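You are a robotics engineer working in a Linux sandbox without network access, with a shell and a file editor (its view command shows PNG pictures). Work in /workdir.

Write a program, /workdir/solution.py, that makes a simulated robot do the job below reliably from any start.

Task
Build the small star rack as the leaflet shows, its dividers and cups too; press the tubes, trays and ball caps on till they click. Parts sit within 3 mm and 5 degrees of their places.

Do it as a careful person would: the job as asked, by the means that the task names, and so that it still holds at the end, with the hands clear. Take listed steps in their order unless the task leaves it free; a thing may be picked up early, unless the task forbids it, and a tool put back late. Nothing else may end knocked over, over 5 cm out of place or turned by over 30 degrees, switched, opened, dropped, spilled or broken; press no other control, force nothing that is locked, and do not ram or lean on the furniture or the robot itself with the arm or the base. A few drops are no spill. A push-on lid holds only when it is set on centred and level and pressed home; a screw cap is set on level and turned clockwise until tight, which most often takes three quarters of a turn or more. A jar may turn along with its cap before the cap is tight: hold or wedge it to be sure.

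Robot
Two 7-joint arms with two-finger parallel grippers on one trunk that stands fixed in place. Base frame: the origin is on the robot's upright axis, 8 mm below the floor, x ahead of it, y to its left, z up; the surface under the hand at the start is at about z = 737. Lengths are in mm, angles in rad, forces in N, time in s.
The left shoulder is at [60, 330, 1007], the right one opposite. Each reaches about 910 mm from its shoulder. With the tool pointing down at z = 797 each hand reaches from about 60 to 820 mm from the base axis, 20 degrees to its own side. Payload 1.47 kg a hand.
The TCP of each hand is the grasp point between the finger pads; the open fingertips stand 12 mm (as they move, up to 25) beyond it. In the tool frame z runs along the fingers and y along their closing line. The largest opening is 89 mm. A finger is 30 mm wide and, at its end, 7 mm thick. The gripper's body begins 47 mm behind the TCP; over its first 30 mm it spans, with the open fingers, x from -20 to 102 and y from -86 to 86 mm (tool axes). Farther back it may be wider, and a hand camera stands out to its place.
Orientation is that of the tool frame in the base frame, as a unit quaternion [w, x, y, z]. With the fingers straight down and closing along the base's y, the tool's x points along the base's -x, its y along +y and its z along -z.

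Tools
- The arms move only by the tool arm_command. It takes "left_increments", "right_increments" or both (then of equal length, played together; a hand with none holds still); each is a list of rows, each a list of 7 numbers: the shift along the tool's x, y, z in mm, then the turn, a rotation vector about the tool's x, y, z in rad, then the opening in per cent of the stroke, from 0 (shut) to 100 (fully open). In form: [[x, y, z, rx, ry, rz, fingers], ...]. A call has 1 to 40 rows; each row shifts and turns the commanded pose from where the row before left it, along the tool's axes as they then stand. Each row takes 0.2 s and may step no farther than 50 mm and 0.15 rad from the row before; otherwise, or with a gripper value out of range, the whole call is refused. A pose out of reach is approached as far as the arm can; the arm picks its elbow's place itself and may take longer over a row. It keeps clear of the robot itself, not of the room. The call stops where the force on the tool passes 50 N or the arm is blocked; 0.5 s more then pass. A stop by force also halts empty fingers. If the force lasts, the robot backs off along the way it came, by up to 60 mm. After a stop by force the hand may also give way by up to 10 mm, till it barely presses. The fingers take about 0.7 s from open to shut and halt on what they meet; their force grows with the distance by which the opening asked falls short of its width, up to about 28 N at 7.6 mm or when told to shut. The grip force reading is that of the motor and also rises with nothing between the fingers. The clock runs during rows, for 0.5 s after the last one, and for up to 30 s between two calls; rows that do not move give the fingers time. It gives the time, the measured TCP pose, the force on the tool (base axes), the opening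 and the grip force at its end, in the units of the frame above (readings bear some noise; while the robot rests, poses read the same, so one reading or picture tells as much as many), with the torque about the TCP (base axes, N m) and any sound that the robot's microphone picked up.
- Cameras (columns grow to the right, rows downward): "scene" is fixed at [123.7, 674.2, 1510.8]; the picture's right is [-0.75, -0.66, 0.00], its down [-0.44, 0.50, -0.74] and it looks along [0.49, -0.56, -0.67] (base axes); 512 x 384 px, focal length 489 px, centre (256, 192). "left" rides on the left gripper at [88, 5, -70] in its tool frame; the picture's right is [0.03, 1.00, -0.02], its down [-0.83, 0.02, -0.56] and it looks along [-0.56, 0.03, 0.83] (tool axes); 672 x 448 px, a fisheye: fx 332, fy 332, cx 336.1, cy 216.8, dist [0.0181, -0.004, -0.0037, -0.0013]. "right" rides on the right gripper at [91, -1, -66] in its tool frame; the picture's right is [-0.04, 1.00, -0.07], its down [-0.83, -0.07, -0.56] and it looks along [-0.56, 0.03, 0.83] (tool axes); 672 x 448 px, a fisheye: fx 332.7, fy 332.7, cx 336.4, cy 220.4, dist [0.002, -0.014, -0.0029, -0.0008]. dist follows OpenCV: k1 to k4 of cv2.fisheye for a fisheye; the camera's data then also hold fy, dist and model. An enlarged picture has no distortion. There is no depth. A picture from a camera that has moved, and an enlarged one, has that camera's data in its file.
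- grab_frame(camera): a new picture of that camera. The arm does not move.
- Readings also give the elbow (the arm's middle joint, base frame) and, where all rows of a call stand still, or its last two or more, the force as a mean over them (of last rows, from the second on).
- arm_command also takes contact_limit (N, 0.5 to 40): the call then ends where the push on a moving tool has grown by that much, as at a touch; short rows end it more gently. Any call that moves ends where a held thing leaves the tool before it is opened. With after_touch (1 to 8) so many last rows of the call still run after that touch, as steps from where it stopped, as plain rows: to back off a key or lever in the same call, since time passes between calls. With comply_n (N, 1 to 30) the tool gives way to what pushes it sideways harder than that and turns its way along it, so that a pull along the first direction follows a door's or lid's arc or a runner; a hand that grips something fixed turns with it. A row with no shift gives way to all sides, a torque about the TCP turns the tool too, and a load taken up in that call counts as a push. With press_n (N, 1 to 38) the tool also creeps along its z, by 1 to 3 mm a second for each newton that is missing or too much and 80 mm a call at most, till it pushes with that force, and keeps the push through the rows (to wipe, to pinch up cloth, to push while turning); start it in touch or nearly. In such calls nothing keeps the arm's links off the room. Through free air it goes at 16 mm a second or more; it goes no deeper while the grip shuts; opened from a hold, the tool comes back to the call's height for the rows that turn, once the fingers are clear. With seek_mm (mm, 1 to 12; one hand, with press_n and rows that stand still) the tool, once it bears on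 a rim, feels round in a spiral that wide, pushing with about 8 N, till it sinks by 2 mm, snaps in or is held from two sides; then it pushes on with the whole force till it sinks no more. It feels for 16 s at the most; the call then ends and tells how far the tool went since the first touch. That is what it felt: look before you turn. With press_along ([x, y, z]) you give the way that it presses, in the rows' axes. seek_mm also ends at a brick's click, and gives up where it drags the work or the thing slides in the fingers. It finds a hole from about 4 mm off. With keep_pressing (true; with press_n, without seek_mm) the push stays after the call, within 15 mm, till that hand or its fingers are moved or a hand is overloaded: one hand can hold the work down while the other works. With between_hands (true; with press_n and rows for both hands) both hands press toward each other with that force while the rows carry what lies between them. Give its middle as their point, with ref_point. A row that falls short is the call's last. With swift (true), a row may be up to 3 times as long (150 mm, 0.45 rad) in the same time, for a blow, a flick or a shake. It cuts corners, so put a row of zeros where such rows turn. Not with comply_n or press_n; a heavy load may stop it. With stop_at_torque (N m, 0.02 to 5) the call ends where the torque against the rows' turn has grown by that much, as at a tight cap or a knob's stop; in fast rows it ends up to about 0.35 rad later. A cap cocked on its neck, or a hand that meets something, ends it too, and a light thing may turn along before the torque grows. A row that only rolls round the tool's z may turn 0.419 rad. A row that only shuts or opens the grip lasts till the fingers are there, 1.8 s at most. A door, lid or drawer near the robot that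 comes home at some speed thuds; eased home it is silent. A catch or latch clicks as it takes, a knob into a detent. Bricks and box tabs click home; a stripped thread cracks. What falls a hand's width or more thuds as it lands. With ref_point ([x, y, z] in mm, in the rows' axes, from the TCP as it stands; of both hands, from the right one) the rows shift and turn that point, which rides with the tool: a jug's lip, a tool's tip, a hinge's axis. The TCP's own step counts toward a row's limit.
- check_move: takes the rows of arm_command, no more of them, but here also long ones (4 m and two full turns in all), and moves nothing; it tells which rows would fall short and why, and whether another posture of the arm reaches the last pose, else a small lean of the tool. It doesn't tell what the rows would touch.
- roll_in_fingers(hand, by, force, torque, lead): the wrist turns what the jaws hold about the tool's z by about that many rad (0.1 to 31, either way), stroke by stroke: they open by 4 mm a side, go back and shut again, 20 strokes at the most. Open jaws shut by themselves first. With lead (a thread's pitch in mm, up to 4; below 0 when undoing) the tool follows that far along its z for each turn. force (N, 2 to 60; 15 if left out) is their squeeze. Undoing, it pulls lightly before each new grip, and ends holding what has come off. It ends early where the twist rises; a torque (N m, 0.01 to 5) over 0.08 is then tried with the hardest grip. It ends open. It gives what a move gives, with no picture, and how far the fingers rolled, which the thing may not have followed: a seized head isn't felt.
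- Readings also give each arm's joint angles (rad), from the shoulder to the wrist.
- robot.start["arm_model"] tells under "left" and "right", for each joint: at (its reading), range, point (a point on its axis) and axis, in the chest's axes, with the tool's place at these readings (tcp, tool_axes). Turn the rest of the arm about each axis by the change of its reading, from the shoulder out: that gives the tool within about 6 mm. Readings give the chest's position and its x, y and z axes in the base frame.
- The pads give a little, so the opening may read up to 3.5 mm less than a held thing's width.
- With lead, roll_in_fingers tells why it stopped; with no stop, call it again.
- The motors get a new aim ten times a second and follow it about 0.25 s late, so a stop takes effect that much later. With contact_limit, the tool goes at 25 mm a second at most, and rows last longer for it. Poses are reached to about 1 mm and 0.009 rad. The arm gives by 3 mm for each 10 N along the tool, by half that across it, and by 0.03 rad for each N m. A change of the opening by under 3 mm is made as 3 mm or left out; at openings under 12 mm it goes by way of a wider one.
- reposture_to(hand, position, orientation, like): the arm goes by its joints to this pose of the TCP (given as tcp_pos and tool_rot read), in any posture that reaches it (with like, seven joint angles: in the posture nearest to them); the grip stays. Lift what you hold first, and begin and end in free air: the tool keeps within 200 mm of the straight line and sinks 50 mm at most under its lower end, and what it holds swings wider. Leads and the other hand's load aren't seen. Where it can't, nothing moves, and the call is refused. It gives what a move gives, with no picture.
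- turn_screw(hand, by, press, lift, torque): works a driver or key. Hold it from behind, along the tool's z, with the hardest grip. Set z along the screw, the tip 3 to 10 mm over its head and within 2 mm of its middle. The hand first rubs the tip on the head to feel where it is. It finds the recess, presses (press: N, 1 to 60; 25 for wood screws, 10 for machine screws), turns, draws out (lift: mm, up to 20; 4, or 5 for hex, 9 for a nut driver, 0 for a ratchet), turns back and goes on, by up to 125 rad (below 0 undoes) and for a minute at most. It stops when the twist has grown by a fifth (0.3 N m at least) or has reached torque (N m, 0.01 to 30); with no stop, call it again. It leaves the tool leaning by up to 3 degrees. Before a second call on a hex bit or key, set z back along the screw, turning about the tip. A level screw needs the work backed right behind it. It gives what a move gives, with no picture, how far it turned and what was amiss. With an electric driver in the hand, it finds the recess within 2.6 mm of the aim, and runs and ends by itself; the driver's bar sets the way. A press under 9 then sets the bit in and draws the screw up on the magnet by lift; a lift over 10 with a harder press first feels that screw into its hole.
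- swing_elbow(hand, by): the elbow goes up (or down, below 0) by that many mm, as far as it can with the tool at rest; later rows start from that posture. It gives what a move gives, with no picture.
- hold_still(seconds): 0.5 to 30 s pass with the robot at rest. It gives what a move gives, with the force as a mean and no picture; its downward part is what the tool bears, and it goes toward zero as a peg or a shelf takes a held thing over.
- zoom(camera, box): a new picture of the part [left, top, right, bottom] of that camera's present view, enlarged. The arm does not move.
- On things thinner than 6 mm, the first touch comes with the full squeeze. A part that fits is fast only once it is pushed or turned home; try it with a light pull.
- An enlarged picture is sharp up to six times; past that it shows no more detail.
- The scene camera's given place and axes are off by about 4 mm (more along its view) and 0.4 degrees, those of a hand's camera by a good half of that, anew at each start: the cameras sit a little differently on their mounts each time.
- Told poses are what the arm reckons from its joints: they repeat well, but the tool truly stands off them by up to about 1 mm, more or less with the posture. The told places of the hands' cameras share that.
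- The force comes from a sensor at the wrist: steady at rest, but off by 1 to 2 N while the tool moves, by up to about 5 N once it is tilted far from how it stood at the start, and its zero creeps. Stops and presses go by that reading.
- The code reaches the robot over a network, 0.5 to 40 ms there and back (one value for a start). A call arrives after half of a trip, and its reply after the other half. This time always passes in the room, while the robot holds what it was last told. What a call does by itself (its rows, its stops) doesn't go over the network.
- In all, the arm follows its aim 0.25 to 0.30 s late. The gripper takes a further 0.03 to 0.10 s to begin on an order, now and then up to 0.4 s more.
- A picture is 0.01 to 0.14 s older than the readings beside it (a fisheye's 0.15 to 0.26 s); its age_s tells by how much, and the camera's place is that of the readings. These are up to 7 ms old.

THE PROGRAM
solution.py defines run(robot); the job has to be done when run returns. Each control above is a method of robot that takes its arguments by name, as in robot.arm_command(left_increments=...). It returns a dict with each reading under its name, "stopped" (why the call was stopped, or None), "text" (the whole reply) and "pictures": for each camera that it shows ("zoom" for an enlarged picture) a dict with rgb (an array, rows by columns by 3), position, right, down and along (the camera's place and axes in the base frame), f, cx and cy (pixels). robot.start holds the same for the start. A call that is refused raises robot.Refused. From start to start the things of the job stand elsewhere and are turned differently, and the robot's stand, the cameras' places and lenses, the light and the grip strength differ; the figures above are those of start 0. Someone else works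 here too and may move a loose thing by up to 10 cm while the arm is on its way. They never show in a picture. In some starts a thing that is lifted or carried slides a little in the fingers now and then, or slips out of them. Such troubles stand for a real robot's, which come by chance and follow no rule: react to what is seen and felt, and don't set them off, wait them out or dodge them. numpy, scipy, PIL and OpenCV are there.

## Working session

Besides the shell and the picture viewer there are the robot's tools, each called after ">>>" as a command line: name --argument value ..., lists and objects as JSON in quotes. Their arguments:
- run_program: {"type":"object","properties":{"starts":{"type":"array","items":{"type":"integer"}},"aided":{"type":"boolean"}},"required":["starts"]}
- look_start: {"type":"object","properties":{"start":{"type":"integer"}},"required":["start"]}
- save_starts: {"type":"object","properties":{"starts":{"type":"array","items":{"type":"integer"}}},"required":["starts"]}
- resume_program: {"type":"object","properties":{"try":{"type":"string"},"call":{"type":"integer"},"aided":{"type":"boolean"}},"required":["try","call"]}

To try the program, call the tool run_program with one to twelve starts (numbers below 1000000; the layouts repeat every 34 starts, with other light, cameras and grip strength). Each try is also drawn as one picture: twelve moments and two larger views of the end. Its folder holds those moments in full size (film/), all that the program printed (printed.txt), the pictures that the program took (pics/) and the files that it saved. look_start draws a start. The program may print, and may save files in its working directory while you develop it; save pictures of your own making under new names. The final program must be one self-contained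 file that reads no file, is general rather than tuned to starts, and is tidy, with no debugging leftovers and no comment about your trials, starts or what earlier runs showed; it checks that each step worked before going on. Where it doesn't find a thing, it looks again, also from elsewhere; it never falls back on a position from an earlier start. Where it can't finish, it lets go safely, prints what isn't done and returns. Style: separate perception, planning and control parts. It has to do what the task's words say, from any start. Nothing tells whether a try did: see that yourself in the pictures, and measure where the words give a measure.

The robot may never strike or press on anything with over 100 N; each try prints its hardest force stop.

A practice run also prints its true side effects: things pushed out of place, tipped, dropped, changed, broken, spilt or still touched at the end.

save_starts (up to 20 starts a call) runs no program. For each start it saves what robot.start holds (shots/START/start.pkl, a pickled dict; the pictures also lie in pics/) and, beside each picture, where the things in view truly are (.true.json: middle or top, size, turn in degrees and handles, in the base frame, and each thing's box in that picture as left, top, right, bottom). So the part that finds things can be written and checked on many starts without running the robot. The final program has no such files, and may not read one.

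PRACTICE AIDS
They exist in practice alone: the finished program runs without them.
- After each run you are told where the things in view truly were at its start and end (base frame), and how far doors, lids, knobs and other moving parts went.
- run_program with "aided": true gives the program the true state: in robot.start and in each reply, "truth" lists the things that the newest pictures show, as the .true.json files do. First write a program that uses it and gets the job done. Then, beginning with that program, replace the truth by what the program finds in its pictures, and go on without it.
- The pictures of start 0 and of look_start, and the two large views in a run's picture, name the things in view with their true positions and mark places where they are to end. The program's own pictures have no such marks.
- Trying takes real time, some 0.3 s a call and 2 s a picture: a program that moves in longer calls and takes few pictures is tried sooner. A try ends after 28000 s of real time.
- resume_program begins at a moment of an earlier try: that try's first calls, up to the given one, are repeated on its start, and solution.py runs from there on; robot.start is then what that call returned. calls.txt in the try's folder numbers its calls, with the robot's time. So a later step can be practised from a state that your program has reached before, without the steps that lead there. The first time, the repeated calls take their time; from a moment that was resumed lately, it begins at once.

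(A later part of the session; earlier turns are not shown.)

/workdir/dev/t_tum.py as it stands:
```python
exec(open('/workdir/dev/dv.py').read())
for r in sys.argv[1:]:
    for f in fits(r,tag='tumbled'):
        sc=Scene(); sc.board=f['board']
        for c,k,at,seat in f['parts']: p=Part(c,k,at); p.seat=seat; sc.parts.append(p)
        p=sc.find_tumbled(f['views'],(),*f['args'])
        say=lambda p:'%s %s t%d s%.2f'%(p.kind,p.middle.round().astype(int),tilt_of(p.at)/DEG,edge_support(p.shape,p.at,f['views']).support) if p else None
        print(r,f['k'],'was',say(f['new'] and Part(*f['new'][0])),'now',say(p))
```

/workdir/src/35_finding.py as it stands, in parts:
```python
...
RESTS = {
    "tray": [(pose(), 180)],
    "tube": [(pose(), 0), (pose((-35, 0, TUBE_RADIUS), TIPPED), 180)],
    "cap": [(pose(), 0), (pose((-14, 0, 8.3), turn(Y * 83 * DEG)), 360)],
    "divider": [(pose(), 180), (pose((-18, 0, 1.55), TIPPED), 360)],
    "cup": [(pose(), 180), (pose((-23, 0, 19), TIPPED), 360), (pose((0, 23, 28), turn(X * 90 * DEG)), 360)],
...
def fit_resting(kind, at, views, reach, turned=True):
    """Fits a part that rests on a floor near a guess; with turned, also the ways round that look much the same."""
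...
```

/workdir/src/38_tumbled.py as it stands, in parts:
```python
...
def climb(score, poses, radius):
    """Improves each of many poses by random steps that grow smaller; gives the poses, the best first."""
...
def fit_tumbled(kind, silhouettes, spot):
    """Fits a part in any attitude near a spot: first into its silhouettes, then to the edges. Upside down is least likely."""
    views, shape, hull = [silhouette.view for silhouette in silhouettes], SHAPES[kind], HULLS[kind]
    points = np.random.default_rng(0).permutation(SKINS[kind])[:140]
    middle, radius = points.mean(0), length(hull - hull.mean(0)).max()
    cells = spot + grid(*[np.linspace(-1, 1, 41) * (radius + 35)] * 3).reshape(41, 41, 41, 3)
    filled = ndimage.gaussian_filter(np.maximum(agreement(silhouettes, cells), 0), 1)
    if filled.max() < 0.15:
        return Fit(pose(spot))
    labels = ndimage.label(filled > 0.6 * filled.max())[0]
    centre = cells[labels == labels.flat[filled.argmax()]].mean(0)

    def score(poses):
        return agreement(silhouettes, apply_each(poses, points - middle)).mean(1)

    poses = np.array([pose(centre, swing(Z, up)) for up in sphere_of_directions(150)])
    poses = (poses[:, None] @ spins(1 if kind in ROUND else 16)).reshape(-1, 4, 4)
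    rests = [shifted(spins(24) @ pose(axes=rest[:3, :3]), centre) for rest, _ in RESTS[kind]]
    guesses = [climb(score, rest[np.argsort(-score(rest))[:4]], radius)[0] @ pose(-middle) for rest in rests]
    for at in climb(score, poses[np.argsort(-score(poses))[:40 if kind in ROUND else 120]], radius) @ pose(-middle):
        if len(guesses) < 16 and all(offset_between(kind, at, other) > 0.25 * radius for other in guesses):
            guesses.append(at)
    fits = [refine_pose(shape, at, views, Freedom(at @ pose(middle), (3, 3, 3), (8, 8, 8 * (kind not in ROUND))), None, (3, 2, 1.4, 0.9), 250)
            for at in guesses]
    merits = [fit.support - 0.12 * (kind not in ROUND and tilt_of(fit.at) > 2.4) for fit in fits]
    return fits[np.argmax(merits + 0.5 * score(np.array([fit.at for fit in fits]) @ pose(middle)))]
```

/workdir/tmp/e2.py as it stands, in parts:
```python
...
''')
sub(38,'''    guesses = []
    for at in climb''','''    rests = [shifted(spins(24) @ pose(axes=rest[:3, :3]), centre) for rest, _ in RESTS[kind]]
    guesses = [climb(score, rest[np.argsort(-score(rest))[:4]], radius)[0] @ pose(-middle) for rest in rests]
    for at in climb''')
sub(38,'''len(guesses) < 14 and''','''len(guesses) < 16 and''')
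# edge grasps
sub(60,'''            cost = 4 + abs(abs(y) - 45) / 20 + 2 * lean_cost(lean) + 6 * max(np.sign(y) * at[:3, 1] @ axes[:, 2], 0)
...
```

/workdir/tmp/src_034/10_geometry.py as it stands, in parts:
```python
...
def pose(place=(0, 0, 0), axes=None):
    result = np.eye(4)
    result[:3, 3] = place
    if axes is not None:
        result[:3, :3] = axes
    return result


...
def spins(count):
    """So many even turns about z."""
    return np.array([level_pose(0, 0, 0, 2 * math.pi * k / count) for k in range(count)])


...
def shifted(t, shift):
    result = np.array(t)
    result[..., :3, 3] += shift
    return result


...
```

```bash
cd /workdir && export OMP_NUM_THREADS=1 && python - <<'E'
import sys; sys.path.insert(0,'dev'); from ed import *
sub(38,'''    rests = [shifted(spins(24) @ pose(axes=rest[:3, :3]), centre) for rest, _ in RESTS[kind]]
    guesses = [climb(score, rest[np.argsort(-score(rest))[:4]], radius)[0] @ pose(-middle) for rest in rests]
''','''    guesses = []
    for rest, _ in RESTS[kind]:
        level = shifted(spins(72) @ pose(axes=rest[:3, :3]), centre)
        level[:, :3, 3] = climb(score, level[np.argsort(-score(level))[:6]], radius)[0, :3, 3]
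        guesses.append(fit_resting(kind, level[score(level).argmax()] @ pose(-middle), views, 5).at)
''')
E
time python dev/t_tum.py 34:70 25:3 34:68 34:72 34:74 34:75 34:76 34:77 34:78 34:79 34:87 31:1 31:7 31:12 31:19 31:39 31:15 25:1 25:2 25:7
```

```text
34:70 143 was cup [458 325 763] t178 s0.47 now cup [459 324 765] t0 s0.56
34:70 146 was cup [458 325 761] t177 s0.56 now cup [459 324 765] t0 s0.68
34:70 149 was cup [458 325 761] t177 s0.48 now cup [459 324 765] t0 s0.60
34:70 152 was cup [458 325 761] t177 s0.48 now cup [459 324 765] t0 s0.63
34:70 155 was cup [458 324 761] t175 s0.44 now cup [459 324 765] t0 s0.56
34:70 157 was cup [459 324 765] t0 s0.64 now cup [459 324 765] t0 s0.63
25:3 9 was tray [542 -12 765] t0 s0.73 now tray [542 -12 765] t0 s0.74
25:3 110 was None now None
34:74 83 was tray [ 612 -328  766] t4 s0.80 now tray [ 612 -328  766] t3 s0.81
34:79 3 was None now None
34:79 40 was None now None
34:79 86 was divider [354 -16 730] t104 s0.81 now divider [354 -16 730] t104 s0.81
34:79 208 was None now None
34:79 211 was None now None
34:79 218 was None now None
34:79 221 was None now None
34:79 226 was None now None
34:79 231 was None now None
34:79 234 was None now None
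34:87 16 was divider [499  72 749] t90 s0.77 now divider [499  72 749] t90 s0.76
34:87 93 was tray [ 737 -242  773] t4 s0.57 now tray [ 737 -242  774] t4 s0.78
31:7 46 was tube [ 383 -212  751] t89 s0.83 now tube [ 383 -212  751] t90 s0.83
31:12 102 was cap [ 292 -171  746] t151 s0.52 now cap [ 293 -169  746] t154 s0.52
31:12 125 was None now cap [ 541 -271  754] t155 s0.50
31:12 132 was cap [ 516 -200  755] t162 s0.74 now cap [ 516 -200  755] t162 s0.72
31:19 18 was divider [521 -68 755] t37 s0.59 now divider [521 -68 756] t37 s0.60
25:1 93 was divider [387 136 739] t100 s0.73 now divider [387 136 739] t100 s0.73
real	1m17.899s
user	1m18.816s
sys	0m1.001s
```

```bash
cd /workdir && export OMP_NUM_THREADS=1 && cat mock && ./mk && time ./mock 2>&1 | tail -30
```

```text
#!/bin/bash
# mock [opts] : all saved layouts on two cores
cd /workdir; export OMP_NUM_THREADS=1 OPENBLAS_NUM_THREADS=1
python dev/mock.py "$@" 16:0 16:1 17:3 17:5 17:7 17:11 17:13 & python dev/mock.py "$@" 16:2 16:4 17:6 17:8 17:10 17:12 17:14 17:15; wait
16:0 25s OK
16:2 32s Rcap OK
16:1 43s Rcap Rcap Rcap OK
16:4 37s Rcap Rcap Rcap Rcap Rcap Rcap OK
17:6 31s Rcap OK
17:3 42s Rcap Rcap Rcap OK
17:8 36s Rcap Rcap OK
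17:5 37s Rcap capL10 Rcap Rcap OK
17:10 34s Rcap Rcap OK
17:7 33s Rcap OK
17:12 26s OK
17:11 48s Rcap Rcap Rcap Rcap OK
17:14 39s Rcap Rcap Rcap OK
17:13 34s Rcap Rcap OK
17:15 42s Rcap Rcap Rcap OK
real	4m37.457s
user	8m53.189s
sys	0m3.935s
```

>>> run_program --starts '[79,47]'

```text
start 79: the program ran to its end; ended at 1188 s after 860 calls; force stops 0; side effects: none; picture: runs/038_start79/film.png
truly, at the start (base frame, mm): pink star tray middle [593.0, -36.0, 759.0], turned 70.0 degrees; purple divider middle [439.0, -18.0, 750.0], turned 169.0 degrees; purple divider middle [381.0, -15.0, 750.0], turned -175.0 degrees; purple divider middle [446.0, -145.0, 750.0], turned 178.0 degrees; purple divider middle [381.0, -160.0, 750.0], turned -179.0 degrees; purple hanging cup middle [420.0, 251.0, 752.0], turned 5.0 degrees; purple hanging cup middle [406.0, -399.0, 752.0], turned -135.0 degrees; yellow star tray middle [611.0, 202.0, 759.0], turned 87.0 degrees; orange star tray middle [661.0, -347.0, 759.0], turned 37.0 degrees; white tube middle [497.0, -401.0, 764.0], turned 95.0 degrees; white tube middle [511.0, 168.0, 764.0], turned 74.0 degrees; white tube middle [516.0, 214.0, 764.0], turned 166.0 degrees; white tube middle [474.0, 265.0, 764.0], turned -131.0 degrees; blue tube middle [478.0, -241.0, 764.0], turned -49.0 degrees; blue tube middle [465.0, -300.0, 764.0], turned -148.0 degrees; blue tube middle [466.0, -350.0, 764.0], turned -148.0 degrees
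truly, at the end (base frame, mm): pink star tray middle [546.0, -51.0, 759.0], turned 89.0 degrees; purple divider middle [547.0, -11.0, 766.0], turned 89.0 degrees; purple divider middle [546.0, -51.0, 873.0], turned -91.0 degrees; purple divider middle [545.0, -91.0, 766.0], turned -91.0 degrees; purple divider middle [546.0, -51.0, 979.0], turned -91.0 degrees; purple hanging cup middle [383.0, 202.0, 752.0], turned 139.0 degrees; purple hanging cup middle [545.0, -157.0, 969.0], turned -91.0 degrees; yellow star tray middle [546.0, -51.0, 865.0], turned 89.0 degrees; orange star tray middle [546.0, -51.0, 971.0], turned 89.0 degrees; white tube middle [604.0, -140.0, 812.0], turned 125.0 degrees; white tube middle [608.0, 36.0, 812.0], turned 60.0 degrees; white tube middle [484.0, -138.0, 812.0], turned 137.0 degrees; white tube middle [488.0, 38.0, 812.0], turned -161.0 degrees; blue tube middle [484.0, -138.0, 918.0], turned -34.0 degrees; blue tube middle [488.0, 38.0, 918.0], turned -104.0 degrees; blue tube middle [604.0, -140.0, 918.0], turned -118.0 degrees
TypeError: can't multiply sequence by non-int of type 'numpy.bool'
wall 1627 sim 1188 cpu 119 calls 860

start 47: the program ran to its end; ended at 1104 s after 823 calls; force stops 0; side effects: none; picture: runs/038_start47/film.png
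truly, at the start (base frame, mm): pink star tray middle [600.0, 28.0, 763.0], turned -62.0 degrees; purple divider middle [436.0, 43.0, 754.0], turned -172.0 degrees; purple divider middle [371.0, 58.0, 754.0], turned -176.0 degrees; purple divider middle [426.0, -72.0, 754.0], turned 33.0 degrees; purple divider middle [368.0, -74.0, 754.0], turned -180.0 degrees; purple hanging cup middle [361.0, 303.0, 756.0], turned -84.0 degrees; purple hanging cup middle [417.0, -364.0, 756.0], turned -26.0 degrees; yellow star tray middle [603.0, 306.0, 763.0], turned 160.0 degrees; orange star tray middle [668.0, -293.0, 763.0], turned 129.0 degrees; white tube middle [493.0, -289.0, 768.0], turned 8.0 degrees; white tube middle [454.0, 245.0, 768.0], turned -126.0 degrees; white tube middle [440.0, 269.0, 768.0], turned 95.0 degrees; white tube middle [459.0, 336.0, 768.0], turned 48.0 degrees; blue tube middle [483.0, -179.0, 768.0], turned 139.0 degrees; blue tube middle [465.0, -248.0, 768.0], turned -38.0 degrees; blue tube middle [454.0, 165.0, 768.0], turned 24.0 degrees
truly, at the end (base frame, mm): pink star tray middle [546.0, -3.0, 763.0], turned -86.0 degrees; purple divider middle [550.0, -43.0, 770.0], turned 94.0 degrees; purple divider middle [547.0, -3.0, 876.0], turned -86.0 degrees; purple divider middle [544.0, 36.0, 770.0], turned 94.0 degrees; purple divider middle [546.0, -4.0, 982.0], turned -86.0 degrees; purple hanging cup middle [539.0, 102.0, 972.0], turned 94.0 degrees; purple hanging cup middle [554.0, -109.0, 972.0], turned -86.0 degrees; yellow star tray middle [546.0, -3.0, 869.0], turned 94.0 degrees; orange star tray middle [546.0, -3.0, 975.0], turned 94.0 degrees; white tube middle [612.0, -87.0, 816.0], turned 23.0 degrees; white tube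 middle [492.0, -95.0, 816.0], turned -156.0 degrees; white tube middle [600.0, 88.0, 816.0], turned 89.0 degrees; white tube middle [480.0, 80.0, 816.0], turned 18.0 degrees; blue tube middle [480.0, 80.0, 922.0], turned 170.0 degrees; blue tube middle [612.0, -87.0, 922.0], turned -23.0 degrees; blue tube middle [600.0, 88.0, 922.0], turned 16.0 degrees
The rack is built.
wall 1566 sim 1104 cpu 95 calls 823
```

```bash
cd /workdir && grep -v '^==' runs/038_start79/printed.txt | tail -40; echo ------; grep -v '^==' runs/038_start47/printed.txt | tail; ./st 38
```

```text
TypeError: can't multiply sequence by non-int of type 'numpy.bool'
wall 1627 sim 1188 cpu 119 calls 860
------
The rack is built.
wall 1566 sim 1104 cpu 95 calls 823
47 u 1tr:D 2di:s2 2di:s2 3tu:s.P! 3tu:s.P! 3tu:s.P! 3tu:s.P! 4tr:s.P! 5di:s. 6tu:s12s11s12s.P! 6tu:s.P! 6tu:s10s11s11s11s.P! 6tu:s.P! 7tr:s.P! 8di:s. 9ca:s.P! 9ca:s.P! 9ca:(Rcap)Dus.P! 9ca:(Rcap)Ds.Pu! 10cu:s. 10cu:s.
79 u 1tr:(Rcap)DD 2di:s. 2di:s. 3tu:s.P! 3tu:s.P! 3tu:s.P! 3tu:s.P! 4tr:<X353> 4tr:s.P! 5di:s. 6tu:s.P! 6tu:s.P! 6tu:s.P! 6tu:s.Pu! 7tr:s.P! 8di:<X663> 8di:Hs. 9ca:s.P! 9ca:(Rcap)Ds.P! 9ca:(Rcap)Ds.P! 9ca:(Rcap)Ds.P! 10cu:s4 10cu:[thud]<X1177> 10cu:
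```

```bash
cd /workdir && cat src/60_grasps.py
```

```text
# ======================================================================================
# PLANNING: grasps, places to put things, and poses to press and to look from
# ======================================================================================

class Grasp:
    """A pinch of a part: the tool's pose in the part's frame, the width between the pads, and where on them it sits."""

    def __init__(self, tool, width, pad, cost=0.0):
        self.tool, self.width, self.pad, self.cost = tool, width, pad, cost
        self.opening = width + (11.0 if width < 6 else 9.0)

    @property
    def by_the_tips(self):
        """Whether the part is so flat that the fingertips have to rest on the floor beside it."""
        return fingertip(self.width) - self.pad[2] < 3

    def fits(self, opening):
        """Whether shut fingers that stand this far apart may hold the part in this way."""
        return max(self.width - 4.6, 0.35 * self.width) < opening < self.width + 2.6


def pinch(point, width, yaw, tilt, pad=(0, 10), cost=0.0, twist=0):
    """The grasp of a point of a part by a point of the pads (along x, and back from the tips); angles in degrees.

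    With yaw 0 the fingers close along the part's y; a positive tilt about that line raises the camera."""
    axes = turn(Z * yaw * DEG) @ DOWN @ turn(Y * tilt * DEG) @ turn(Z * twist * DEG)
    pad = np.array((pad[0], 0, fingertip(width) - pad[1]))
    return Grasp(pose(point - axes @ pad, axes), width, pad, cost)


def nose(axes, opening):
    """The middle of the fingertips' lowest rounding, 4 mm in radius, in the frame of a tool with some axes."""
    return np.array((-11.9 * np.sign(round(axes[2, 0], 3)), 0, fingertip(opening) - 4))


def lean_cost(tilt):
    return 0.35 * (tilt / 30) ** 2


# A round part that lies is taken with a corner of the pads, by a tool that leans as far as it will over the seat.
GRASPS = {
    "tray": [pinch((88, 0, RIM - 12), 3, yaw, tilt, (0, 12), lean_cost(tilt)) for yaw in (90, -90) for tilt in range(-30, 31, 10)],
    "divider": [pinch((0, y, 30), 3.1, 90, tilt, (0, depth), cost + lean_cost(tilt))
                for y, depth, cost in ((0, 15, 0), (0, 9, 0.6), (-30, 18, 2.5), (30, 18, 2.5)) for tilt in range(-45, 31, 15)],
    "tube": [pinch(Z * 58, 16, 0, tilt, (0, 11), lean_cost(tilt)) for tilt in range(-30, 31, 15)]
    + [pinch(Z * 50, 16, 0, tilt, (-10, 5.6), 1.5) for tilt in (-35, -45, -55)]
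    + [pinch(Z * 35, 16, 0, -90, (0, 6.5), 1.5)],
    "cap": [pinch(BALL, 21, 0, tilt, (0, depth), lean_cost(tilt)) for tilt, depth in ((-25, 11.5), (-12, 13), (0, 15), (20, 12))]
    + [pinch(BALL, 21, 0, tilt, (0, 9), 0.8 + lean_cost(tilt)) for tilt in (-36, -25, -12, 0, 20, 34)]
    + [pinch(BALL, 21, 0, tilt, (-8.5, 6.8), 0.8 + lean_cost(tilt + 42)) for tilt in (-26, -34, -42, -50, -58, -70, -110)]
    + [pinch(BALL, 21, 0, 56, (8.5, 6.8), 2.0)]
    + [pinch(BALL, 21, 0, tilt, (0, depth), cost) for tilt in (-83, 83) for depth, cost in ((8, 1.2), (3.8, 6.0))]
    + [pinch(Z * 14, 28, 0, -90, (x, 7.5), 3.0, twist) for x in (-7, 0, 7) for twist in (90, -90)],
    "cup": [pinch((18.1, 0, 34), 1.8, yaw, tilt, (0, 13), lean_cost(tilt)) for yaw in (90, -90) for tilt in range(-20, 21, 10)]
    + [pinch((3, 0, 30), 56, yaw, tilt, cost=1.2 + lean_cost(tilt)) for yaw in (0, 180) for tilt in (-45, -30, -15, 0, 20, 45)],
}


APPROACH = 35.0


def across_cap(angle):
    """The line from a cap's ball to the rim of its sleeve along which pads meet it at an angle (degrees)."""
    closing = turn(X * -angle * DEG) @ Y
    ends = np.array([BALL - BALL_RADIUS * closing, SLEEVE_RADIUS * Y * (angle < 90)])
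    return ends.mean(0), closing, (ends[1] - ends[0]) @ closing


# Where a part that lies awkwardly may be pinched to move it: a point, the closing line and the width.
ROUGH_LINES = {
    "tray": [((88, y, 38), X, 3) for y in (-34, 0, 34)] + [((x, 60, 38), Y, 3) for x in (-62, -20, 20, 62)],
    "divider": [((0, 42, 15), Z, SHOULDER), ((0, 0, 21.5), Z, DIVIDER_HEIGHT), ((0, 0, 33), X, 3.1), ((0, 46, 17), X, 3.1)],
    "tube": [((0, 0, z), Y, 16) for z in (10, 22, 35)] + [((0, 0, 35), Z, TUBE_LENGTH)],
    "cap": [(BALL, Y, 21)] + [across_cap(angle) for angle in (30, 50, 70, 90)],
    "cup": [((x, 0, z), Y, 56) for x in (-7, 7) for z in (13, 32)] + [((0, y, 13), X, 38) for y in (-14, 14)]
    + [((-3.6, y, 36), X, 45.3) for y in (-12, 12)] + [((0, y, 22.75), Z, 45.5) for y in (-20, 20)],
}


@functools.lru_cache(maxsize=None)
def rough_grasps(kind):
    """Pinches along a kind's rough lines from all sides from which both pads touch the part, and nothing else does."""
    grasps, shape = [], SHAPES[kind]
    for point, closing, width in ROUGH_LINES[kind]:
        tip, fingers = fingertip(width), finger_shape(width + 2).skin(3.0)
        pads = [grid(steps(12, 2), [side * width / 2], tip - np.arange(2, 36, 2)) for side in (-1, 1)]
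        places = [(0, 11, 3.0), (0, 6.5, 3.5), (-9, 6, 4.5), (9, 6, 4.5)]
        for way, angle, (x, depth, cost) in itertools.product((1, -1), range(0, 360, 15), places):
            axes, pad = swing(Y, way * closing) @ turn(Y * angle * DEG), np.array((x, 0, tip - depth))
            tool = pose(point - axes @ pad, axes)
            if shape.distance(apply(tool, fingers)).min() > 0 and all(shape.distance(apply(tool, face)).min() < 0.7 for face in pads):
                grasps.append(Grasp(tool, width, pad, cost))
    return grasps


def squared_up(kind, at):
    """A round part's pose turned about its own axis so that its y is level, or along the base's y if it stands."""
    if kind not in ROUND:
        return at
    level = np.cross(Z, at[:3, 2]) if tilt_of(at) > 0.1 else np.cross(at[:3, 2], X)
    return at @ level_pose(0, 0, 0, math.atan2(-level @ at[:3, 0], level @ at[:3, 1]))


def rate_grasps(arms, terrain, kind, poses, grasps=None):
    """The cost and the best tool pose of each grasp of a part at some poses: arms by poses by grasps."""
    grasps = grasps or GRASPS[kind]
    poses = np.array([squared_up(kind, at) for at in poses])
    tools = poses[:, None, None] @ SYMMETRIES[kind] @ np.array([grasp.tool for grasp in grasps])[:, None]
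    costs, openings = np.empty((len(arms), *tools.shape[:3])), np.array([grasp.opening for grasp in grasps])
    for (k, arm), opening in itertools.product(enumerate(arms), set(openings)):
        chosen = tools[:, openings == opening]
        costs[k][:, openings == opening] = rate(arm, terrain, chosen.reshape(-1, 4, 4), opening, APPROACH).reshape(chosen.shape[:3])
    best = np.take_along_axis(tools[None], costs.argmin(-1)[..., None, None, None], 3)[:, :, :, 0]
    return costs.min(-1) + [grasp.cost / 2 for grasp in grasps], best


def edge_grasps(terrain, at):
    """Pinches of a fallen divider by its edges, with fingertips that close on the level and reach as low as they can.

    Only the corners of the pads get low enough for a sure hold on one that lies flat."""
    grasps, across = [], at[:3, 2] * (1, 1, 0)
    for y, way, lean in itertools.product(np.r_[steps(8, 8), 37:59:7, -58:-36:7], (1, -1), range(-60, 61, 15)):
        span = SHOULDER if abs(y) > 20 else DIVIDER_HEIGHT
        axes = turn(Z * math.atan2(-way * across[0], way * across[1])) @ DOWN @ turn(Y * lean * DEG)
        middle, width = apply(at, (0, y, span / 2)), span * length(across)
        tool = pose(middle + 4 * Z, axes) @ pose(-nose(axes, width))
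        depth = min(-terrain.rise(apply(tool, finger_points(round(width + 9))), 2) - 0.8, 7)
        if depth > span / 2 * abs(at[2, 2]) - 0.3 and abs(at[2, 0]) > 0.7:
            tool = shifted(tool, -Z * depth)
            cost = 4 + abs(abs(y) - 45) / 20 + 2 * lean_cost(lean) + 6 * max(np.sign(y) * at[:3, 1] @ axes[:, 2], 0)
            cost += 10 * (lean % 60 == 0) * (depth < 3)
            grasps.append(Grasp(inverse(at) @ tool, width, apply(inverse(tool), middle), cost))
    return grasps


def usual_grasps(arms, terrain, part):
    return GRASPS[part.kind]


def open_grasps(arms, terrain, part):
    """All grasps, rough ones too, that are open for a part as it lies; the easiest come first."""
    grasps = GRASPS[part.kind] + rough_grasps(part.kind) + (edge_grasps(terrain, part.at) if part.kind == "divider" else [])
    costs = rate_grasps(arms, terrain, part.kind, [part.at], grasps)[0].min((0, 1))
    return [grasps[k] for k in np.argsort(costs) if costs[k] < HARDEST - 1]


def takeovers(giver, taker, kind, given):
    """Ways to take a part from a hand that has it in a given grasp: the grasp, its pose seen from that hand, and the room left."""
    hand = hand_shape(given.opening, giver.mount)
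    for grasp in GRASPS[kind]:
        fingers, body = hand_points(taker, round(grasp.opening))
        for offset in inverse(given.tool) @ SYMMETRIES[kind] @ grasp.tool:
            if hand.distance(apply(offset, fingers)).min() > 3 and (room := hand.distance(apply(offset, body)).min()) > 15:
                yield grasp, offset, room


def giving_grasps(arms, terrain, part):
    """The easiest open grasps that leave the other hand a choice of ways to take the part over."""
    def leaves_choice(grasp):
        ways = (offset for _, offset, room in takeovers(*arms, part.kind, grasp) if offset[2, 2] > -0.9 and room > 19)
        return len(list(itertools.islice(ways, 3))) == 3

    return list(itertools.islice(filter(leaves_choice, open_grasps(arms, terrain, part)), 6))


def find_blocker(arms, scene, part):
    """A small loose part that has to go for a hand to get at another one, or None."""
    near = [other for other in scene.loose if other is not part and other.kind in (*ROUND, "cup") and length(other.middle - part.middle) < 170]
    near.sort(key=lambda other: length(other.middle - part.middle))
    for count, other in enumerate(near[:4], 1):
        if open_grasps(arms, Terrain(scene.board, [kept for kept in scene.others(part) if kept not in near[:count]]), part):
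            return other
    return None


class Load:
    """A part in a hand; held is its pose in the tool frame, origin where it was taken from."""

    def __init__(self, part, grasp, held, origin):
        self.part, self.grasp, self.held, self.origin, self.balked = part, grasp, held, origin, False

    def lodge(self, opening):
        """Takes a cap that has slid back off the pads to stand at the fingertips, as it will come out there."""
        self.held = pose(Z * (fingertip(opening) + 2), DOWN)

    def as_grasp(self):
        return Grasp(inverse(self.held), self.grasp.width, self.grasp.pad)


class Pick:
    """How to take a part so that the same hand can bring it to a goal."""

    def __init__(self, arm, grasp, tool, cost):
        self.arm, self.grasp, self.tool, self.cost = arm, grasp, tool, cost


HARDEST = 16.0


def plan_pick(arms, terrain, part, goal, grasps):
    """The best Pick with one of some grasps, or None; the terrain is without the part, and there may be no goal."""
    if not grasps:
        return None
    costs, tools = rate_grasps(arms, terrain, part.kind, [part.at] + [goal] * (goal is not None), grasps)
    totals = costs.sum(1) + [[0.0 if arm.busy else 0.3] for arm in arms]
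    k, g = np.unravel_index(totals.argmin(), totals.shape)
    return Pick(arms[k], grasps[g], tools[k, 0, g], totals[k, g]) if totals[k, g] < HARDEST else None


def plan_put(arm, terrain, goal):
    """The tool pose that brings an arm's load to a goal, or nearly down to it, or None."""
    load = arm.load
    for short in (0, 3, 7):
        costs, tools = rate_grasps([arm], terrain, load.part.kind, [shifted(goal, Z * short)], [load.as_grasp()])
        if costs.min() < 2 * HARDEST:
            return shifted(tools[0, 0, 0], -Z * short)
    return None


def transfer_costs(arms, scene, parts, goals):
    """The cost of bringing each of some like parts to each goal with one hand."""
    ends = rate_grasps(arms, Terrain(scene.board, scene.built), parts[0].kind, goals)[0]
    starts = [rate_grasps(arms, Terrain(scene.board, scene.others(part)), part.kind, [part.at])[0] for part in parts]
    return np.array([(start + ends).min((0, 2)) for start in starts])


def choose_pair(arms, scene, parts, goals, laters):
    """Which part to bring to which goal next, as two indices; the rest should stay easy too, also in later terrains."""
    costs = np.minimum(transfer_costs(arms, scene, parts, goals), HARDEST)
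    for later in laters:
        reach = rate_grasps(arms, later, parts[0].kind, [part.at for part in parts])[0].min((0, 2))
        costs -= 0.7 * np.minimum(reach, HARDEST)[:, None]
    return min(zip(*linear_sum_assignment(costs)), key=lambda pair: costs[pair])


FOOTPRINT = {"tray": 116, "divider": 60, "tube": 36, "cap": 16, "cup": 38}


def edge_risk(board, points):
    """By how many mm points are so near to the table's front edge that a round part might roll off from there."""
    return np.maximum(25 - apply(inverse(board), points)[..., 0], 0)


def plan_retreat(arm, terrain, board):
    """Where a hand can bring a round load, low as it is, to be away from the table's edge; None if it is best to stay."""
    moves = grid(np.arange(0, 260, 30), steps(270, 30), [0])
    tools = np.array([shifted(arm.aim, move) for move in moves])
    costs = edge_risk(board, tools[:, :3, 3]) + 0.15 * length(moves) + 30 * moves.any(1)
    body = hand_shape(arm.opening, arm.mount).skin(16.0)
    hemmed = (terrain.rise(apply_each(tools, body), 24) > -24) | (np.abs(apply(inverse(board), tools[:, :3, 3])[:, 1]) > BOARD_HALF[1])
    costs += np.where(moves.any(1), 8 * rate(arm, terrain, tools, arm.opening) + 300 * hemmed, 0)
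    return tools[costs.argmin()] if moves[costs.argmin()].any() else None


def free_spots(terrain, board, kind, count=7):
    """Roomy spots on the bare board, well apart, those between the two arms first."""
    radius = FOOTPRINT[kind]
    spots = apply(board, grid(*[steps(half - radius - 8, 10) for half in BOARD_HALF], [0]))
    spots = spots[terrain.heights(spots, radius + 12) < terrain.top + 1]
    crowding = sum(terrain.heights(spots, radius + margin) > terrain.top + height for margin, height in ((32, 1), (56, 20), (96, 100)))
    chosen = []
    exposure = 2 * (kind in ROUND) * edge_risk(board, spots)
    for spot in spots[np.argsort(length(spots[:, :2] - (400, 0)) + 90 * crowding + exposure)]:
        if len(chosen) < count and all(length(spot - other) > 70 for other in chosen):
            chosen.append(spot)
    return chosen


# A cap that stands on its ball can't be laid flat with one grasp; let go aslant, it rolls over by itself.
ASLANT = [(pose(Z * BALL_RADIUS, turn(Y * tilt * DEG)) @ pose(-BALL), 360) for tilt in (120, 135)]


def resting_poses(kind, spot):
    """Ways to put a part down at a spot."""
    return [level_pose(*spot, yaw) @ rest for rest, period in RESTS[kind] + ASLANT * (kind == "cap")
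            for yaw in np.arange(0, max(360 if kind == "cup" else period, 1), 30) * DEG]


def plan_stopover(arms, now, later, board, part, first_leg, goal, also=()):
    """Where to put a part down so that it can be taken from there to a goal, or None.

    now and later are the terrains of the two legs; first_leg rates resting poses; also holds more such poses.
    If no rest will do for the goal, the part comes as near to upright as it can, and is turned by a quarter."""
    kind, both = part.kind, Terrain(board, [])
    both.fine = np.maximum(now.fine, later.fine)
    rests = [rest for spot in free_spots(both, board, kind) for rest in resting_poses(kind, spot)] + list(also)
    if not rests:
        return None
    costs = rate_grasps(arms, later, kind, [goal] + rests)[0]
    second = (costs[:, :1] + costs[:, 1:]).min((0, 2))
    awkward = np.array([tilt_of(rest) / 3 + 0.5 * abs(rest[2, 1]) for rest in rests])
    turned = np.cross(part.at[:3, 2], [rest[:3, 2] for rest in rests])[:, 2]
    totals = first_leg(rests) + np.where(second < HARDEST, second + awkward, HARDEST + 20 * awkward - 4 * turned)
    return rests[totals.argmin()] if np.isfinite(totals.min()) else None


def plan_relay(arms, scene, part, goal, later=None):
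    """Where to put a loose part down first, as it can't go to its goal from where it is, or later won't be able to."""
    kind, now = part.kind, Terrain(scene.board, scene.others(part))
    grasps = open_grasps(arms, now, part)
    if not grasps:
        return None
    starts = rate_grasps(arms, now, kind, [part.at], grasps)[0]
    in_the_open = resting_poses(kind, scene.board[:3, 3])[::3]
    ends = rate_grasps(arms, Terrain(scene.board, []), kind, in_the_open, grasps)[0]
    best = np.unique(np.argsort((starts + ends).min(0))[:, :8 if kind in ROUND else 25])

    def first_leg(rests):
        totals = (starts[..., best] + rate_grasps(arms, now, kind, rests, [grasps[k] for k in best])[0]).min((0, 2))
        return np.where(totals < HARDEST, totals, np.inf)

    return plan_stopover(arms, now, later or now, scene.board, part, first_leg, goal)


def plan_unload(arms, arm, scene, goal):
    """Where an arm can put its load down for another try; if need be so that it tips over as it is let go."""
    now, load = Terrain(scene.board, scene.parts), arm.load
    kind = load.part.kind

    def first_leg(rests):
        return rate_grasps([arm], now, kind, rests, [load.as_grasp()])[0][0, :, 0]

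    rest = plan_stopover(arms, now, now, scene.board, load.part, first_leg, goal, [load.origin] * bool(tilt_of(load.origin) < 0.1))
    if rest is None:
        lowest = max(apply(load.held, HULLS[kind])[:, 2].max(), fingertip(arm.opening) + 1)
        rests = [pose(spot + Z * lowest) @ spin @ pose(axes=DOWN) @ load.held for spot in free_spots(now, scene.board, kind) for spin in spins(6)]
        if rests and np.isfinite((costs := first_leg(rests)).min()):
            rest = rests[costs.argmin()]
    return rest


def stays_in_reach(arms, part, goal, later):
    """Whether a part can still be taken, for a goal or a stopover, when the terrain has become a later one."""
    costs = rate_grasps(arms, later, part.kind, [part.at, goal])[0]
    return costs.sum(1).min() < HARDEST / 2 or (part.kind in ROUND and costs[:, 0].min() < 2.5)


def outside_rack(sites, points, beyond=(8, 8)):
    """How far the nearest of some points is from the outline of a rack at each site."""
    local = (points[None, :, :2] - sites[:, None, :2, 3]) @ sites[:, :2, :2]
    return length(np.maximum(np.abs(local) - POSTS[0] - beyond, 0)).min(1)


def rate_sites(arms, board, sites):
    """A cost for the rack at each site: it has to stand flat on the board, and should be in easy reach to the top."""
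    feet = apply_each(sites, np.c_[POSTS, np.zeros(4)])
    stretch = np.min([length(feet[..., :2] - arm.chain.shoulder[:2]) for arm in arms], 0)
    cost = np.sum((np.maximum(stretch - 570, 0) / 70) ** 2, 1)
    cost[(np.abs(apply(inverse(board), feet)[..., :2]) > BOARD_HALF - 9).any((1, 2))] = np.inf
    for open_ in open_batches(cost):
        cost[open_[outside_rack(sites[open_], apply(board, STANDS.skin(8.0))) < 2]] = np.inf
    return cost


def choose_site(arms, scene, base):
    """The base tray's place: between the arms, and with room round it. It may stay where it is."""
    board = scene.board
    places = grid(steps(105, 7.5), steps(200, 20), [0], np.arange(0, 180, 15) * DEG)
    sites = np.array([base.at] + [board @ level_pose(*place) for place in places])
    cost = rate_sites(arms, board, sites) + 1.5 * sites[:, 0, 0] ** 2 + (sites[:, 1, 3] / 80) ** 2 + 1.5 * (np.arange(len(sites)) > 0)
    dividers = []
    for part in scene.others(base):
        open_ = np.flatnonzero(np.isfinite(cost))
        gap = outside_rack(sites[open_], apply(part.at, HULLS[part.kind][::1 + len(HULLS[part.kind]) // 300]))
        cost[open_] += np.where(gap < 8, {"cap": 2.0, "cup": 8.0, "tube": 8.0, "divider": 30.0, "tray": np.inf}[part.kind], 0)
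        cost[open_] += np.clip(1 - gap / {"cap": 110, "cup": 90, "tube": 50, "tray": 30, "divider": 25}[part.kind], 0, 1)
        if part.kind == "divider":
            dividers.append(outside_rack(sites, part.middle[None]))
    for gap in np.sort(dividers, 0)[2:]:
        cost += 3 * np.clip(1 - gap / 85, 0, 1)
    if not np.isfinite(cost.min()):
        raise Trouble("there is no room for the rack on the board")
    return sites[cost.argmin()]


def many_tools(leans, spin_count):
    """Axes of tools that lean by some angles (degrees) toward eight sides, with so many spins each."""
    ways = [turn(Z * side * math.pi / 4) @ turn(Y * lean * DEG) @ -Z for lean in leans for side in range(8 if lean else 1)]
    return np.array([pose(axes=tool_axes(way, 2 * math.pi * k / spin_count)) for way in ways for k in range(spin_count)])


def touching_tools(tilts):
    """Poses, with some tilts (degrees) toward all sides, at which the shut fingertips touch the origin from above."""
    leans = [DOWN @ turn(Y * tilt * DEG) for tilt in tilts]
    return np.array([spin @ pose(4 * Z, axes) @ pose(-nose(axes, 0)) for spin in spins(24) for axes in leans])


MEETING_TOOLS, STAND_OFF = many_tools((30, 45, 60, 75), 12), 70.0
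SHOVING_OPENING, RUN_UP = 50, 10.0
LOOKING_TOOLS = many_tools((0, 13, 26, 40, 55), 12)
PRESSING_TOOLS, DRAGGING_TOOLS = touching_tools((0, -12, -22, -32, 15, 28)), touching_tools((0, -15, -30, 15, 30, 45, 58))


def rate_in_air(arm, terrain, tools):
    """A cost for holding a hand at each pose in mid-air, and for coming there along the fingers."""
    cost = np.where(tools[:, 2, 2] > 0.05, np.inf, 0)
    cost[terrain.rise_in_transit(apply_each(tools, hand_shape(SHOULDER, arm.mount).skin(25.0)), 48) > 0] = np.inf
    for failed in arm.failures:
        cost += 4 * (np.sum(tools[:, :3, :3] * failed[:3, :3], (1, 2)) > 2.85)
    for back in (0, STAND_OFF):
        open_ = np.flatnonzero(np.isfinite(cost))
        if len(open_):
            strain, links, _ = arm.chain.strain(tools[open_] @ pose(-Z * back))
            cost[open_] += np.where(terrain.rise(links, ARM_RADIUS + 28) + ARM_RADIUS + 28 > 0, np.inf, strain / 2)
    return cost


def plan_hand_over(giver, taker, terrain, goal):
    """The giver's pose, and the Pick by which the other hand takes its load for a goal; each comes from its own side."""
    load, side = giver.load, np.sign(giver.chain.shoulder[1])
    kind = load.part.kind
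    tools = MEETING_TOOLS[side * MEETING_TOOLS[:, 1, 2] < -0.3]
    spots = grid((380, 470, 560), (-170, 0, 170), terrain.top + np.array((170, 280, 390)))
    tools = np.concatenate([shifted(tools, spot) for spot in spots])
    costs = rate_in_air(giver, terrain, tools) + (tools[:, 2, 3] - terrain.top) / 200
    tools, costs = tools[np.argsort(costs)[:500]], np.sort(costs)[:500]
    best = (None, Pick(taker, None, None, np.inf))
    ends = dict(zip(GRASPS[kind], rate_grasps([taker], terrain, kind, [goal])[0][0, 0]))
    for grasp, offset, room in takeovers(giver, taker, kind, load.as_grasp()):
        if ends[grasp] < HARDEST:
            apart = side * ((tools @ offset)[:, 1, 2] - tools[:, 1, 2])
            totals = costs + ends[grasp] + rate_in_air(taker, terrain, tools @ offset) + 60 / room + 5 * (1.5 - apart)
            k = totals.argmin()
            if totals[k] < best[1].cost:
                best = (tools[k], Pick(taker, grasp, tools[k] @ offset, totals[k]))
    if best[0] is None:
        raise Trouble(f"the {load.part} can't be handed over")
    return best


def best_tool(arms, terrain, tools, costs, opening, lift=0.0):
    """The arm and the tool pose with the least cost, counting the given costs of the poses (arms by poses)."""
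    totals = np.array([costs[k] + rate(arm, terrain, tools[k], opening, lift) + 0.4 * (not arm.busy) for k, arm in enumerate(arms)])
    k, n = np.unravel_index(totals.argmin(), totals.shape)
    if totals[k, n] > 2 * HARDEST:
        raise Trouble("no arm can get there")
    return arms[k], tools[k][n]


def plan_press(arms, terrain, spot):
    """The arm, and the pose at which its shut fingertips just touch a spot from above."""
    tools = shifted(PRESSING_TOOLS, spot)
    slant = tools[:, 2, 0]
    costs = (np.abs(slant) > 0.01) * 0.6 + (slant / 0.35) ** 2
    arm, tool = best_tool(arms, terrain, [shifted(tools, 5 * Z)] * len(arms), [costs] * len(arms), 0, 20)
    return arm, shifted(tool, -5 * Z)


def plan_drag(arms, scene, part):
    """The arm, the pose at which its shut fingertips touch a part's top, and a move that gives the part more room; or None."""
    terrain, alone = Terrain(scene.board, scene.others(part)), Terrain(scene.board, [part])
    hull = apply(part.at, HULLS[part.kind])
    hull -= 3 * unit((hull - part.middle) * (1, 1, 0))
    moves = np.arange(0, 45 if part.kind in ROUND else 170, 8)[:, None] * spins(24)[:, None, :3, 0]
    free = terrain.rise(hull + moves[:, :, None], 1) < max(terrain.rise(hull, 1), 0) + 1.5
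    free &= on_bare_table(apply(inverse(scene.board), part.middle + moves) - 60 * X * (moves[..., :1] < 0))
    room = sum(terrain.heights(part.middle + moves, reach) < part.middle[2] + height for reach in range(20, 125, 8) for height in (22, 55))
    gain = np.where(np.minimum.accumulate(free, 1), room - room[0, 0] - length(moves) / 60, 0)
    spots = np.array([apply(part.at, PROBES[part.kind].mean(0) + y * Y) for y in (0, 22, -22, 44, -44)])
    spots[:, 2] = alone.heights(spots, 6)
    spots = spots[spots[:, 2] > terrain.heights(spots, 1) + 1]
    if not len(spots):
        return None
    tools = np.concatenate([shifted(DRAGGING_TOOLS, spot) for spot in spots])
    costs = 3 * tools[:, 2, 0] ** 2 + np.repeat(length(spots - part.middle) / 25, len(DRAGGING_TOOLS))
    for move in moves[gain > 0.5][np.argsort(-gain[gain > 0.5])][:18:3]:
        totals = [costs + np.max([rate(arm, terrain, shifted(tools, share * move), 0, 20) for share in (0, 0.5, 1)], 0) for arm in arms]
        k, n = np.unravel_index(np.argmin(totals), np.shape(totals))
        if totals[k][n] < HARDEST:
            return arms[k], tools[n], move
    return None


def plan_shove(arms, scene, part):
    """The arm, a pose just short of the base tray's wall, and a push that slides the rack away from a part; or None."""
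    around, behind = Terrain(scene.board, scene.parts), Terrain(scene.board, scene.loose)
    best_gain, best = 1.0, None
    for side, wall in zip(spins(4), np.tile(POSTS[0] + 1.5, 2)):
        frame = level_pose(*scene.rack[:3, 3], yaw_of(scene.rack)) @ side
        tools = [pose(axes=spin @ DOWN @ turn(Y * tilt * DEG)) for spin in spins(2)[:, :3, :3] for tilt in range(-60, 61, 6)]
        noses = [max(apply(tool, finger_points(SHOVING_OPENING)), key=lambda point: point[0]) * (1, 0, 1) for tool in tools]
        tools = frame @ [shifted(tool, (-wall - RUN_UP, 0, 38) - nose_) for tool, nose_ in zip(tools, noses) if tool[0, 2] > 0.3]
        for skew in (0, 10, -10):
            moves = np.outer(np.arange(0, 200, 10), turn(Z * skew * DEG) @ frame[:3, 0])
            sites = np.array([shifted(scene.rack, move) for move in moves])
            cost = rate_sites(arms, scene.board, sites)
            for other in scene.loose:
                gap = outside_rack(sites, apply(other.at, HULLS[other.kind]) if other is not part else part.middle[None])
                cost[gap < min(gap[0] - 3, 6)] = np.inf
            room = np.minimum(outside_rack(sites, part.middle[None]), 110)
            gain = (room - room[0]) / 10 - 0.3 * np.maximum.accumulate(np.r_[0, 0, 0, cost[3:]]) - length(moves) / 100 - abs(skew) / 10
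            move = moves[gain.argmax()]
            for arm in arms * bool(gain.max() > best_gain):
                costs = np.max([rate(arm, behind if share else around, shifted(tools, share * move), SHOVING_OPENING, 70)
                                for share in np.linspace(0, 1, 5)], 0)
                if gain.max() - 0.3 * costs.min() > best_gain and costs.min() < HARDEST:
                    best_gain, best = gain.max() - 0.3 * costs.min(), (arm, tools[costs.argmin()], move)
    return best


def plan_look(arms, terrain, target, distance, way=-Z, spin=None):
    """The arm and the pose from which its camera sees a target from a distance, as nearly along a way as can be."""
    tools, costs = [], []
    for arm in arms:
        sights = LOOKING_TOOLS[:, :3, :3] @ arm.mount[:3, :3] @ unit((0, -0.14, 1))
        cost = (np.arccos(np.clip(sights @ unit(way), -1, 1)) / 0.25) ** 2
        if spin is not None:
            cost += np.array([wrap(spin_of(tool) - spin) / 0.7 for tool in LOOKING_TOOLS]) ** 2
        near = np.argsort(cost)[:90]
        tools.append(shifted(LOOKING_TOOLS[near], target - distance * sights[near] - LOOKING_TOOLS[near, :3, :3] @ arm.mount[:3, 3]))
        body = hand_shape(STROKE, arm.mount).skin(16.0)
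        if arm.load:
            body = np.vstack([body, apply(arm.load.held, HULLS[arm.load.part.kind])])
        blocked = terrain.rise_in_transit(apply_each(tools[-1], body), 12) > 0
        costs.append(np.where(blocked, np.inf, cost[near] + 5.0 * bool(arm.load)))
    return best_tool(arms, terrain, tools, costs, STROKE)
```

```bash
cd /workdir && grep -n -A25 Traceback runs/038_start79/log.txt | cut -c1-200 | tail -40; tail -60 runs/038_start79/log.txt | cut -c1-160 | head -50
```

```text
829:1188.4 #860 Traceback (most recent call last):
830-  File "solution.py", line 3027, in run
831-    try: _run(_Tap(robot))
832-         ~~~~^^^^^^^^^^^^^
833-  File "solution.py", line 2940, in run
834-    job.build()
835-    ~~~~~~~~~^^
836-  File "solution.py", line 2924, in build
837-    self.persist(functools.partial(action, step), functools.partial(self.done, step))
838-    ~~~~~~~~~~~~^^^^^^^^^^^^^^^^^^^^^^^^^^^^^^^^^^^^^^^^^^^^^^^^^^^^^^^^^^^^^^^^^^^^^
839-  File "solution.py", line 2913, in persist
840-    action()
841-    ~~~~~~^^
842-  File "solution.py", line 2974, in new
843-    r = old(*a, **kw)
844-  File "solution.py", line 2888, in add_part
845-    part = next((part for part in scene.built if not part.home), None) or self.bring_part(step)
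846-                                                                          ~~~~~~~~~~~~~~~^^^^^^
847-  File "solution.py", line 2871, in bring_part
848-    parts, seats = self.candidates(step), self.open_seats(step)
849-                   ~~~~~~~~~~~~~~~^^^^^^
850-  File "solution.py", line 2778, in candidates
851-    hands.search(scene.missing, 3)
852-    ~~~~~~~~~~~~^^^^^^^^^^^^^^^^^^
853-  File "solution.py", line 2974, in new
854-    r = old(*a, **kw)
1151.3 #839  pick? purple cup [422. 251. 754.] left grasp 2 w2 lean 0 slant 0.01 cost 1.5
1157.5 #842    go r 15 [ 559.7 -480.8 1115.4] tilt 26 spin 90 err [-0.3 -0.8  0.4] r[-0.1 -0.5 -0. ] q3 -0.4
1158.9 #843    opening 88.8 -> 88.4 F [-0.1 -0.5  1.1]
1165.7 #846    go l 25 [439.1 253.8 835.9] tilt 0 spin 95 err [-1.1  1.1  0.5] r[ 0.3  0.2 -0.2] q3 -0.1
1165.7 #848    refit purple cup f158 True s0.80 [423.2 252.6 728.1] tilt 0 moved [ 1.3  1.8 -0. ] r[ 0.3 -0.2 -0.2]
1165.7 #848  pick? purple cup [423. 253. 754.] left grasp 2 w2 lean 0 slant 0.00 cost 1.1
1166.9 #849    go l 1 [440.9 255.3 835.8] tilt 0 spin 95 err [-0.5  1.1  0.5] r[ 0.1 -0.1 -0. ] q3 -0.1
1170.2 #850    feel l 5.0 left 0.0 off [-0.9  1.2 -0.4] r[ 0.1 -0.1 -0. ] F [-0.3  0.2 -0.7]
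1171.2 #851    opening 0 -> 2.7 F [-0.4  0.4 -0.8]
1172.5 #852    feel l 5 left 0.0 off [-1.2  1.2  0.1] r[ 0.1 -0.1 -0. ] F [-0.2  0.1 -0.7]
1174.9 #853    go l 8 [440.7 254.9 854.7] tilt 0 spin 95 err [-0.7  0.7 -0.1] r[ 0.1 -0.1 -0. ] q3 -0.1
1174.9 #854    held cup f159 s0.84 n272 moved [ 1.  -0.  -0.3] r[ 0.1  0.3 -0.1]
1174.9 #854  SEAT
1177.6 #856    HEARD thud
1177.6 #856    STOP stopped in row 10 (left hand): the held thing left the tool; the commanded pose is now the measured one
1177.6 #856 RECOVER the purple cup is not in the left hand
1177.6 #856 == STEP 10 purple cup cpu 117
1177.6 #856  SEARCH
1181.1 #858    go l 13 [504.9 152.9 972.4] tilt 26 spin 90 err [0.1 0.2 0.3] r[-0.2  0.1  0.1] q3 -0.0
1188.4 #860    go l 25 [ 560.2  479.9 1114.7] tilt 26 spin -90 err [ 0.2 -0.1 -0.3] r[ 0.2 -0.1 -0.2] q3 -0.4
1188.4 #860 Traceback (most recent call last):
  File "solution.py", line 3027, in run
    try: _run(_Tap(robot))
         ~~~~^^^^^^^^^^^^^
  File "solution.py", line 2940, in run
    job.build()
    ~~~~~~~~~^^
  File "solution.py", line 2924, in build
    self.persist(functools.partial(action, step), functools.partial(self.done, step))
    ~~~~~~~~~~~~^^^^^^^^^^^^^^^^^^^^^^^^^^^^^^^^^^^^^^^^^^^^^^^^^^^^^^^^^^^^^^^^^^^^^
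  File "solution.py", line 2913, in persist
    action()
    ~~~~~~^^
  File "solution.py", line 2974, in new
    r = old(*a, **kw)
  File "solution.py", line 2888, in add_part
    part = next((part for part in scene.built if not part.home), None) or self.bring_part(step)
                                                                          ~~~~~~~~~~~~~~~^^^^^^
  File "solution.py", line 2871, in bring_part
    parts, seats = self.candidates(step), self.open_seats(step)
                   ~~~~~~~~~~~~~~~^^^^^^
  File "solution.py", line 2778, in candidates
    hands.search(scene.missing, 3)
    ~~~~~~~~~~~~^^^^^^^^^^^^^^^^^^
  File "solution.py", line 2974, in new
    r = old(*a, **kw)
  File "solution.py", line 2438, in search
    scene.find(views[-8:], self.loads, spot, (230, 280))
    ~~~~~~~~~~^^^^^^^^^^^^^^^^^^^^^^^^^^^^^^^^^^^^^^^^^^
  File "solution.py", line 2975, in new
```

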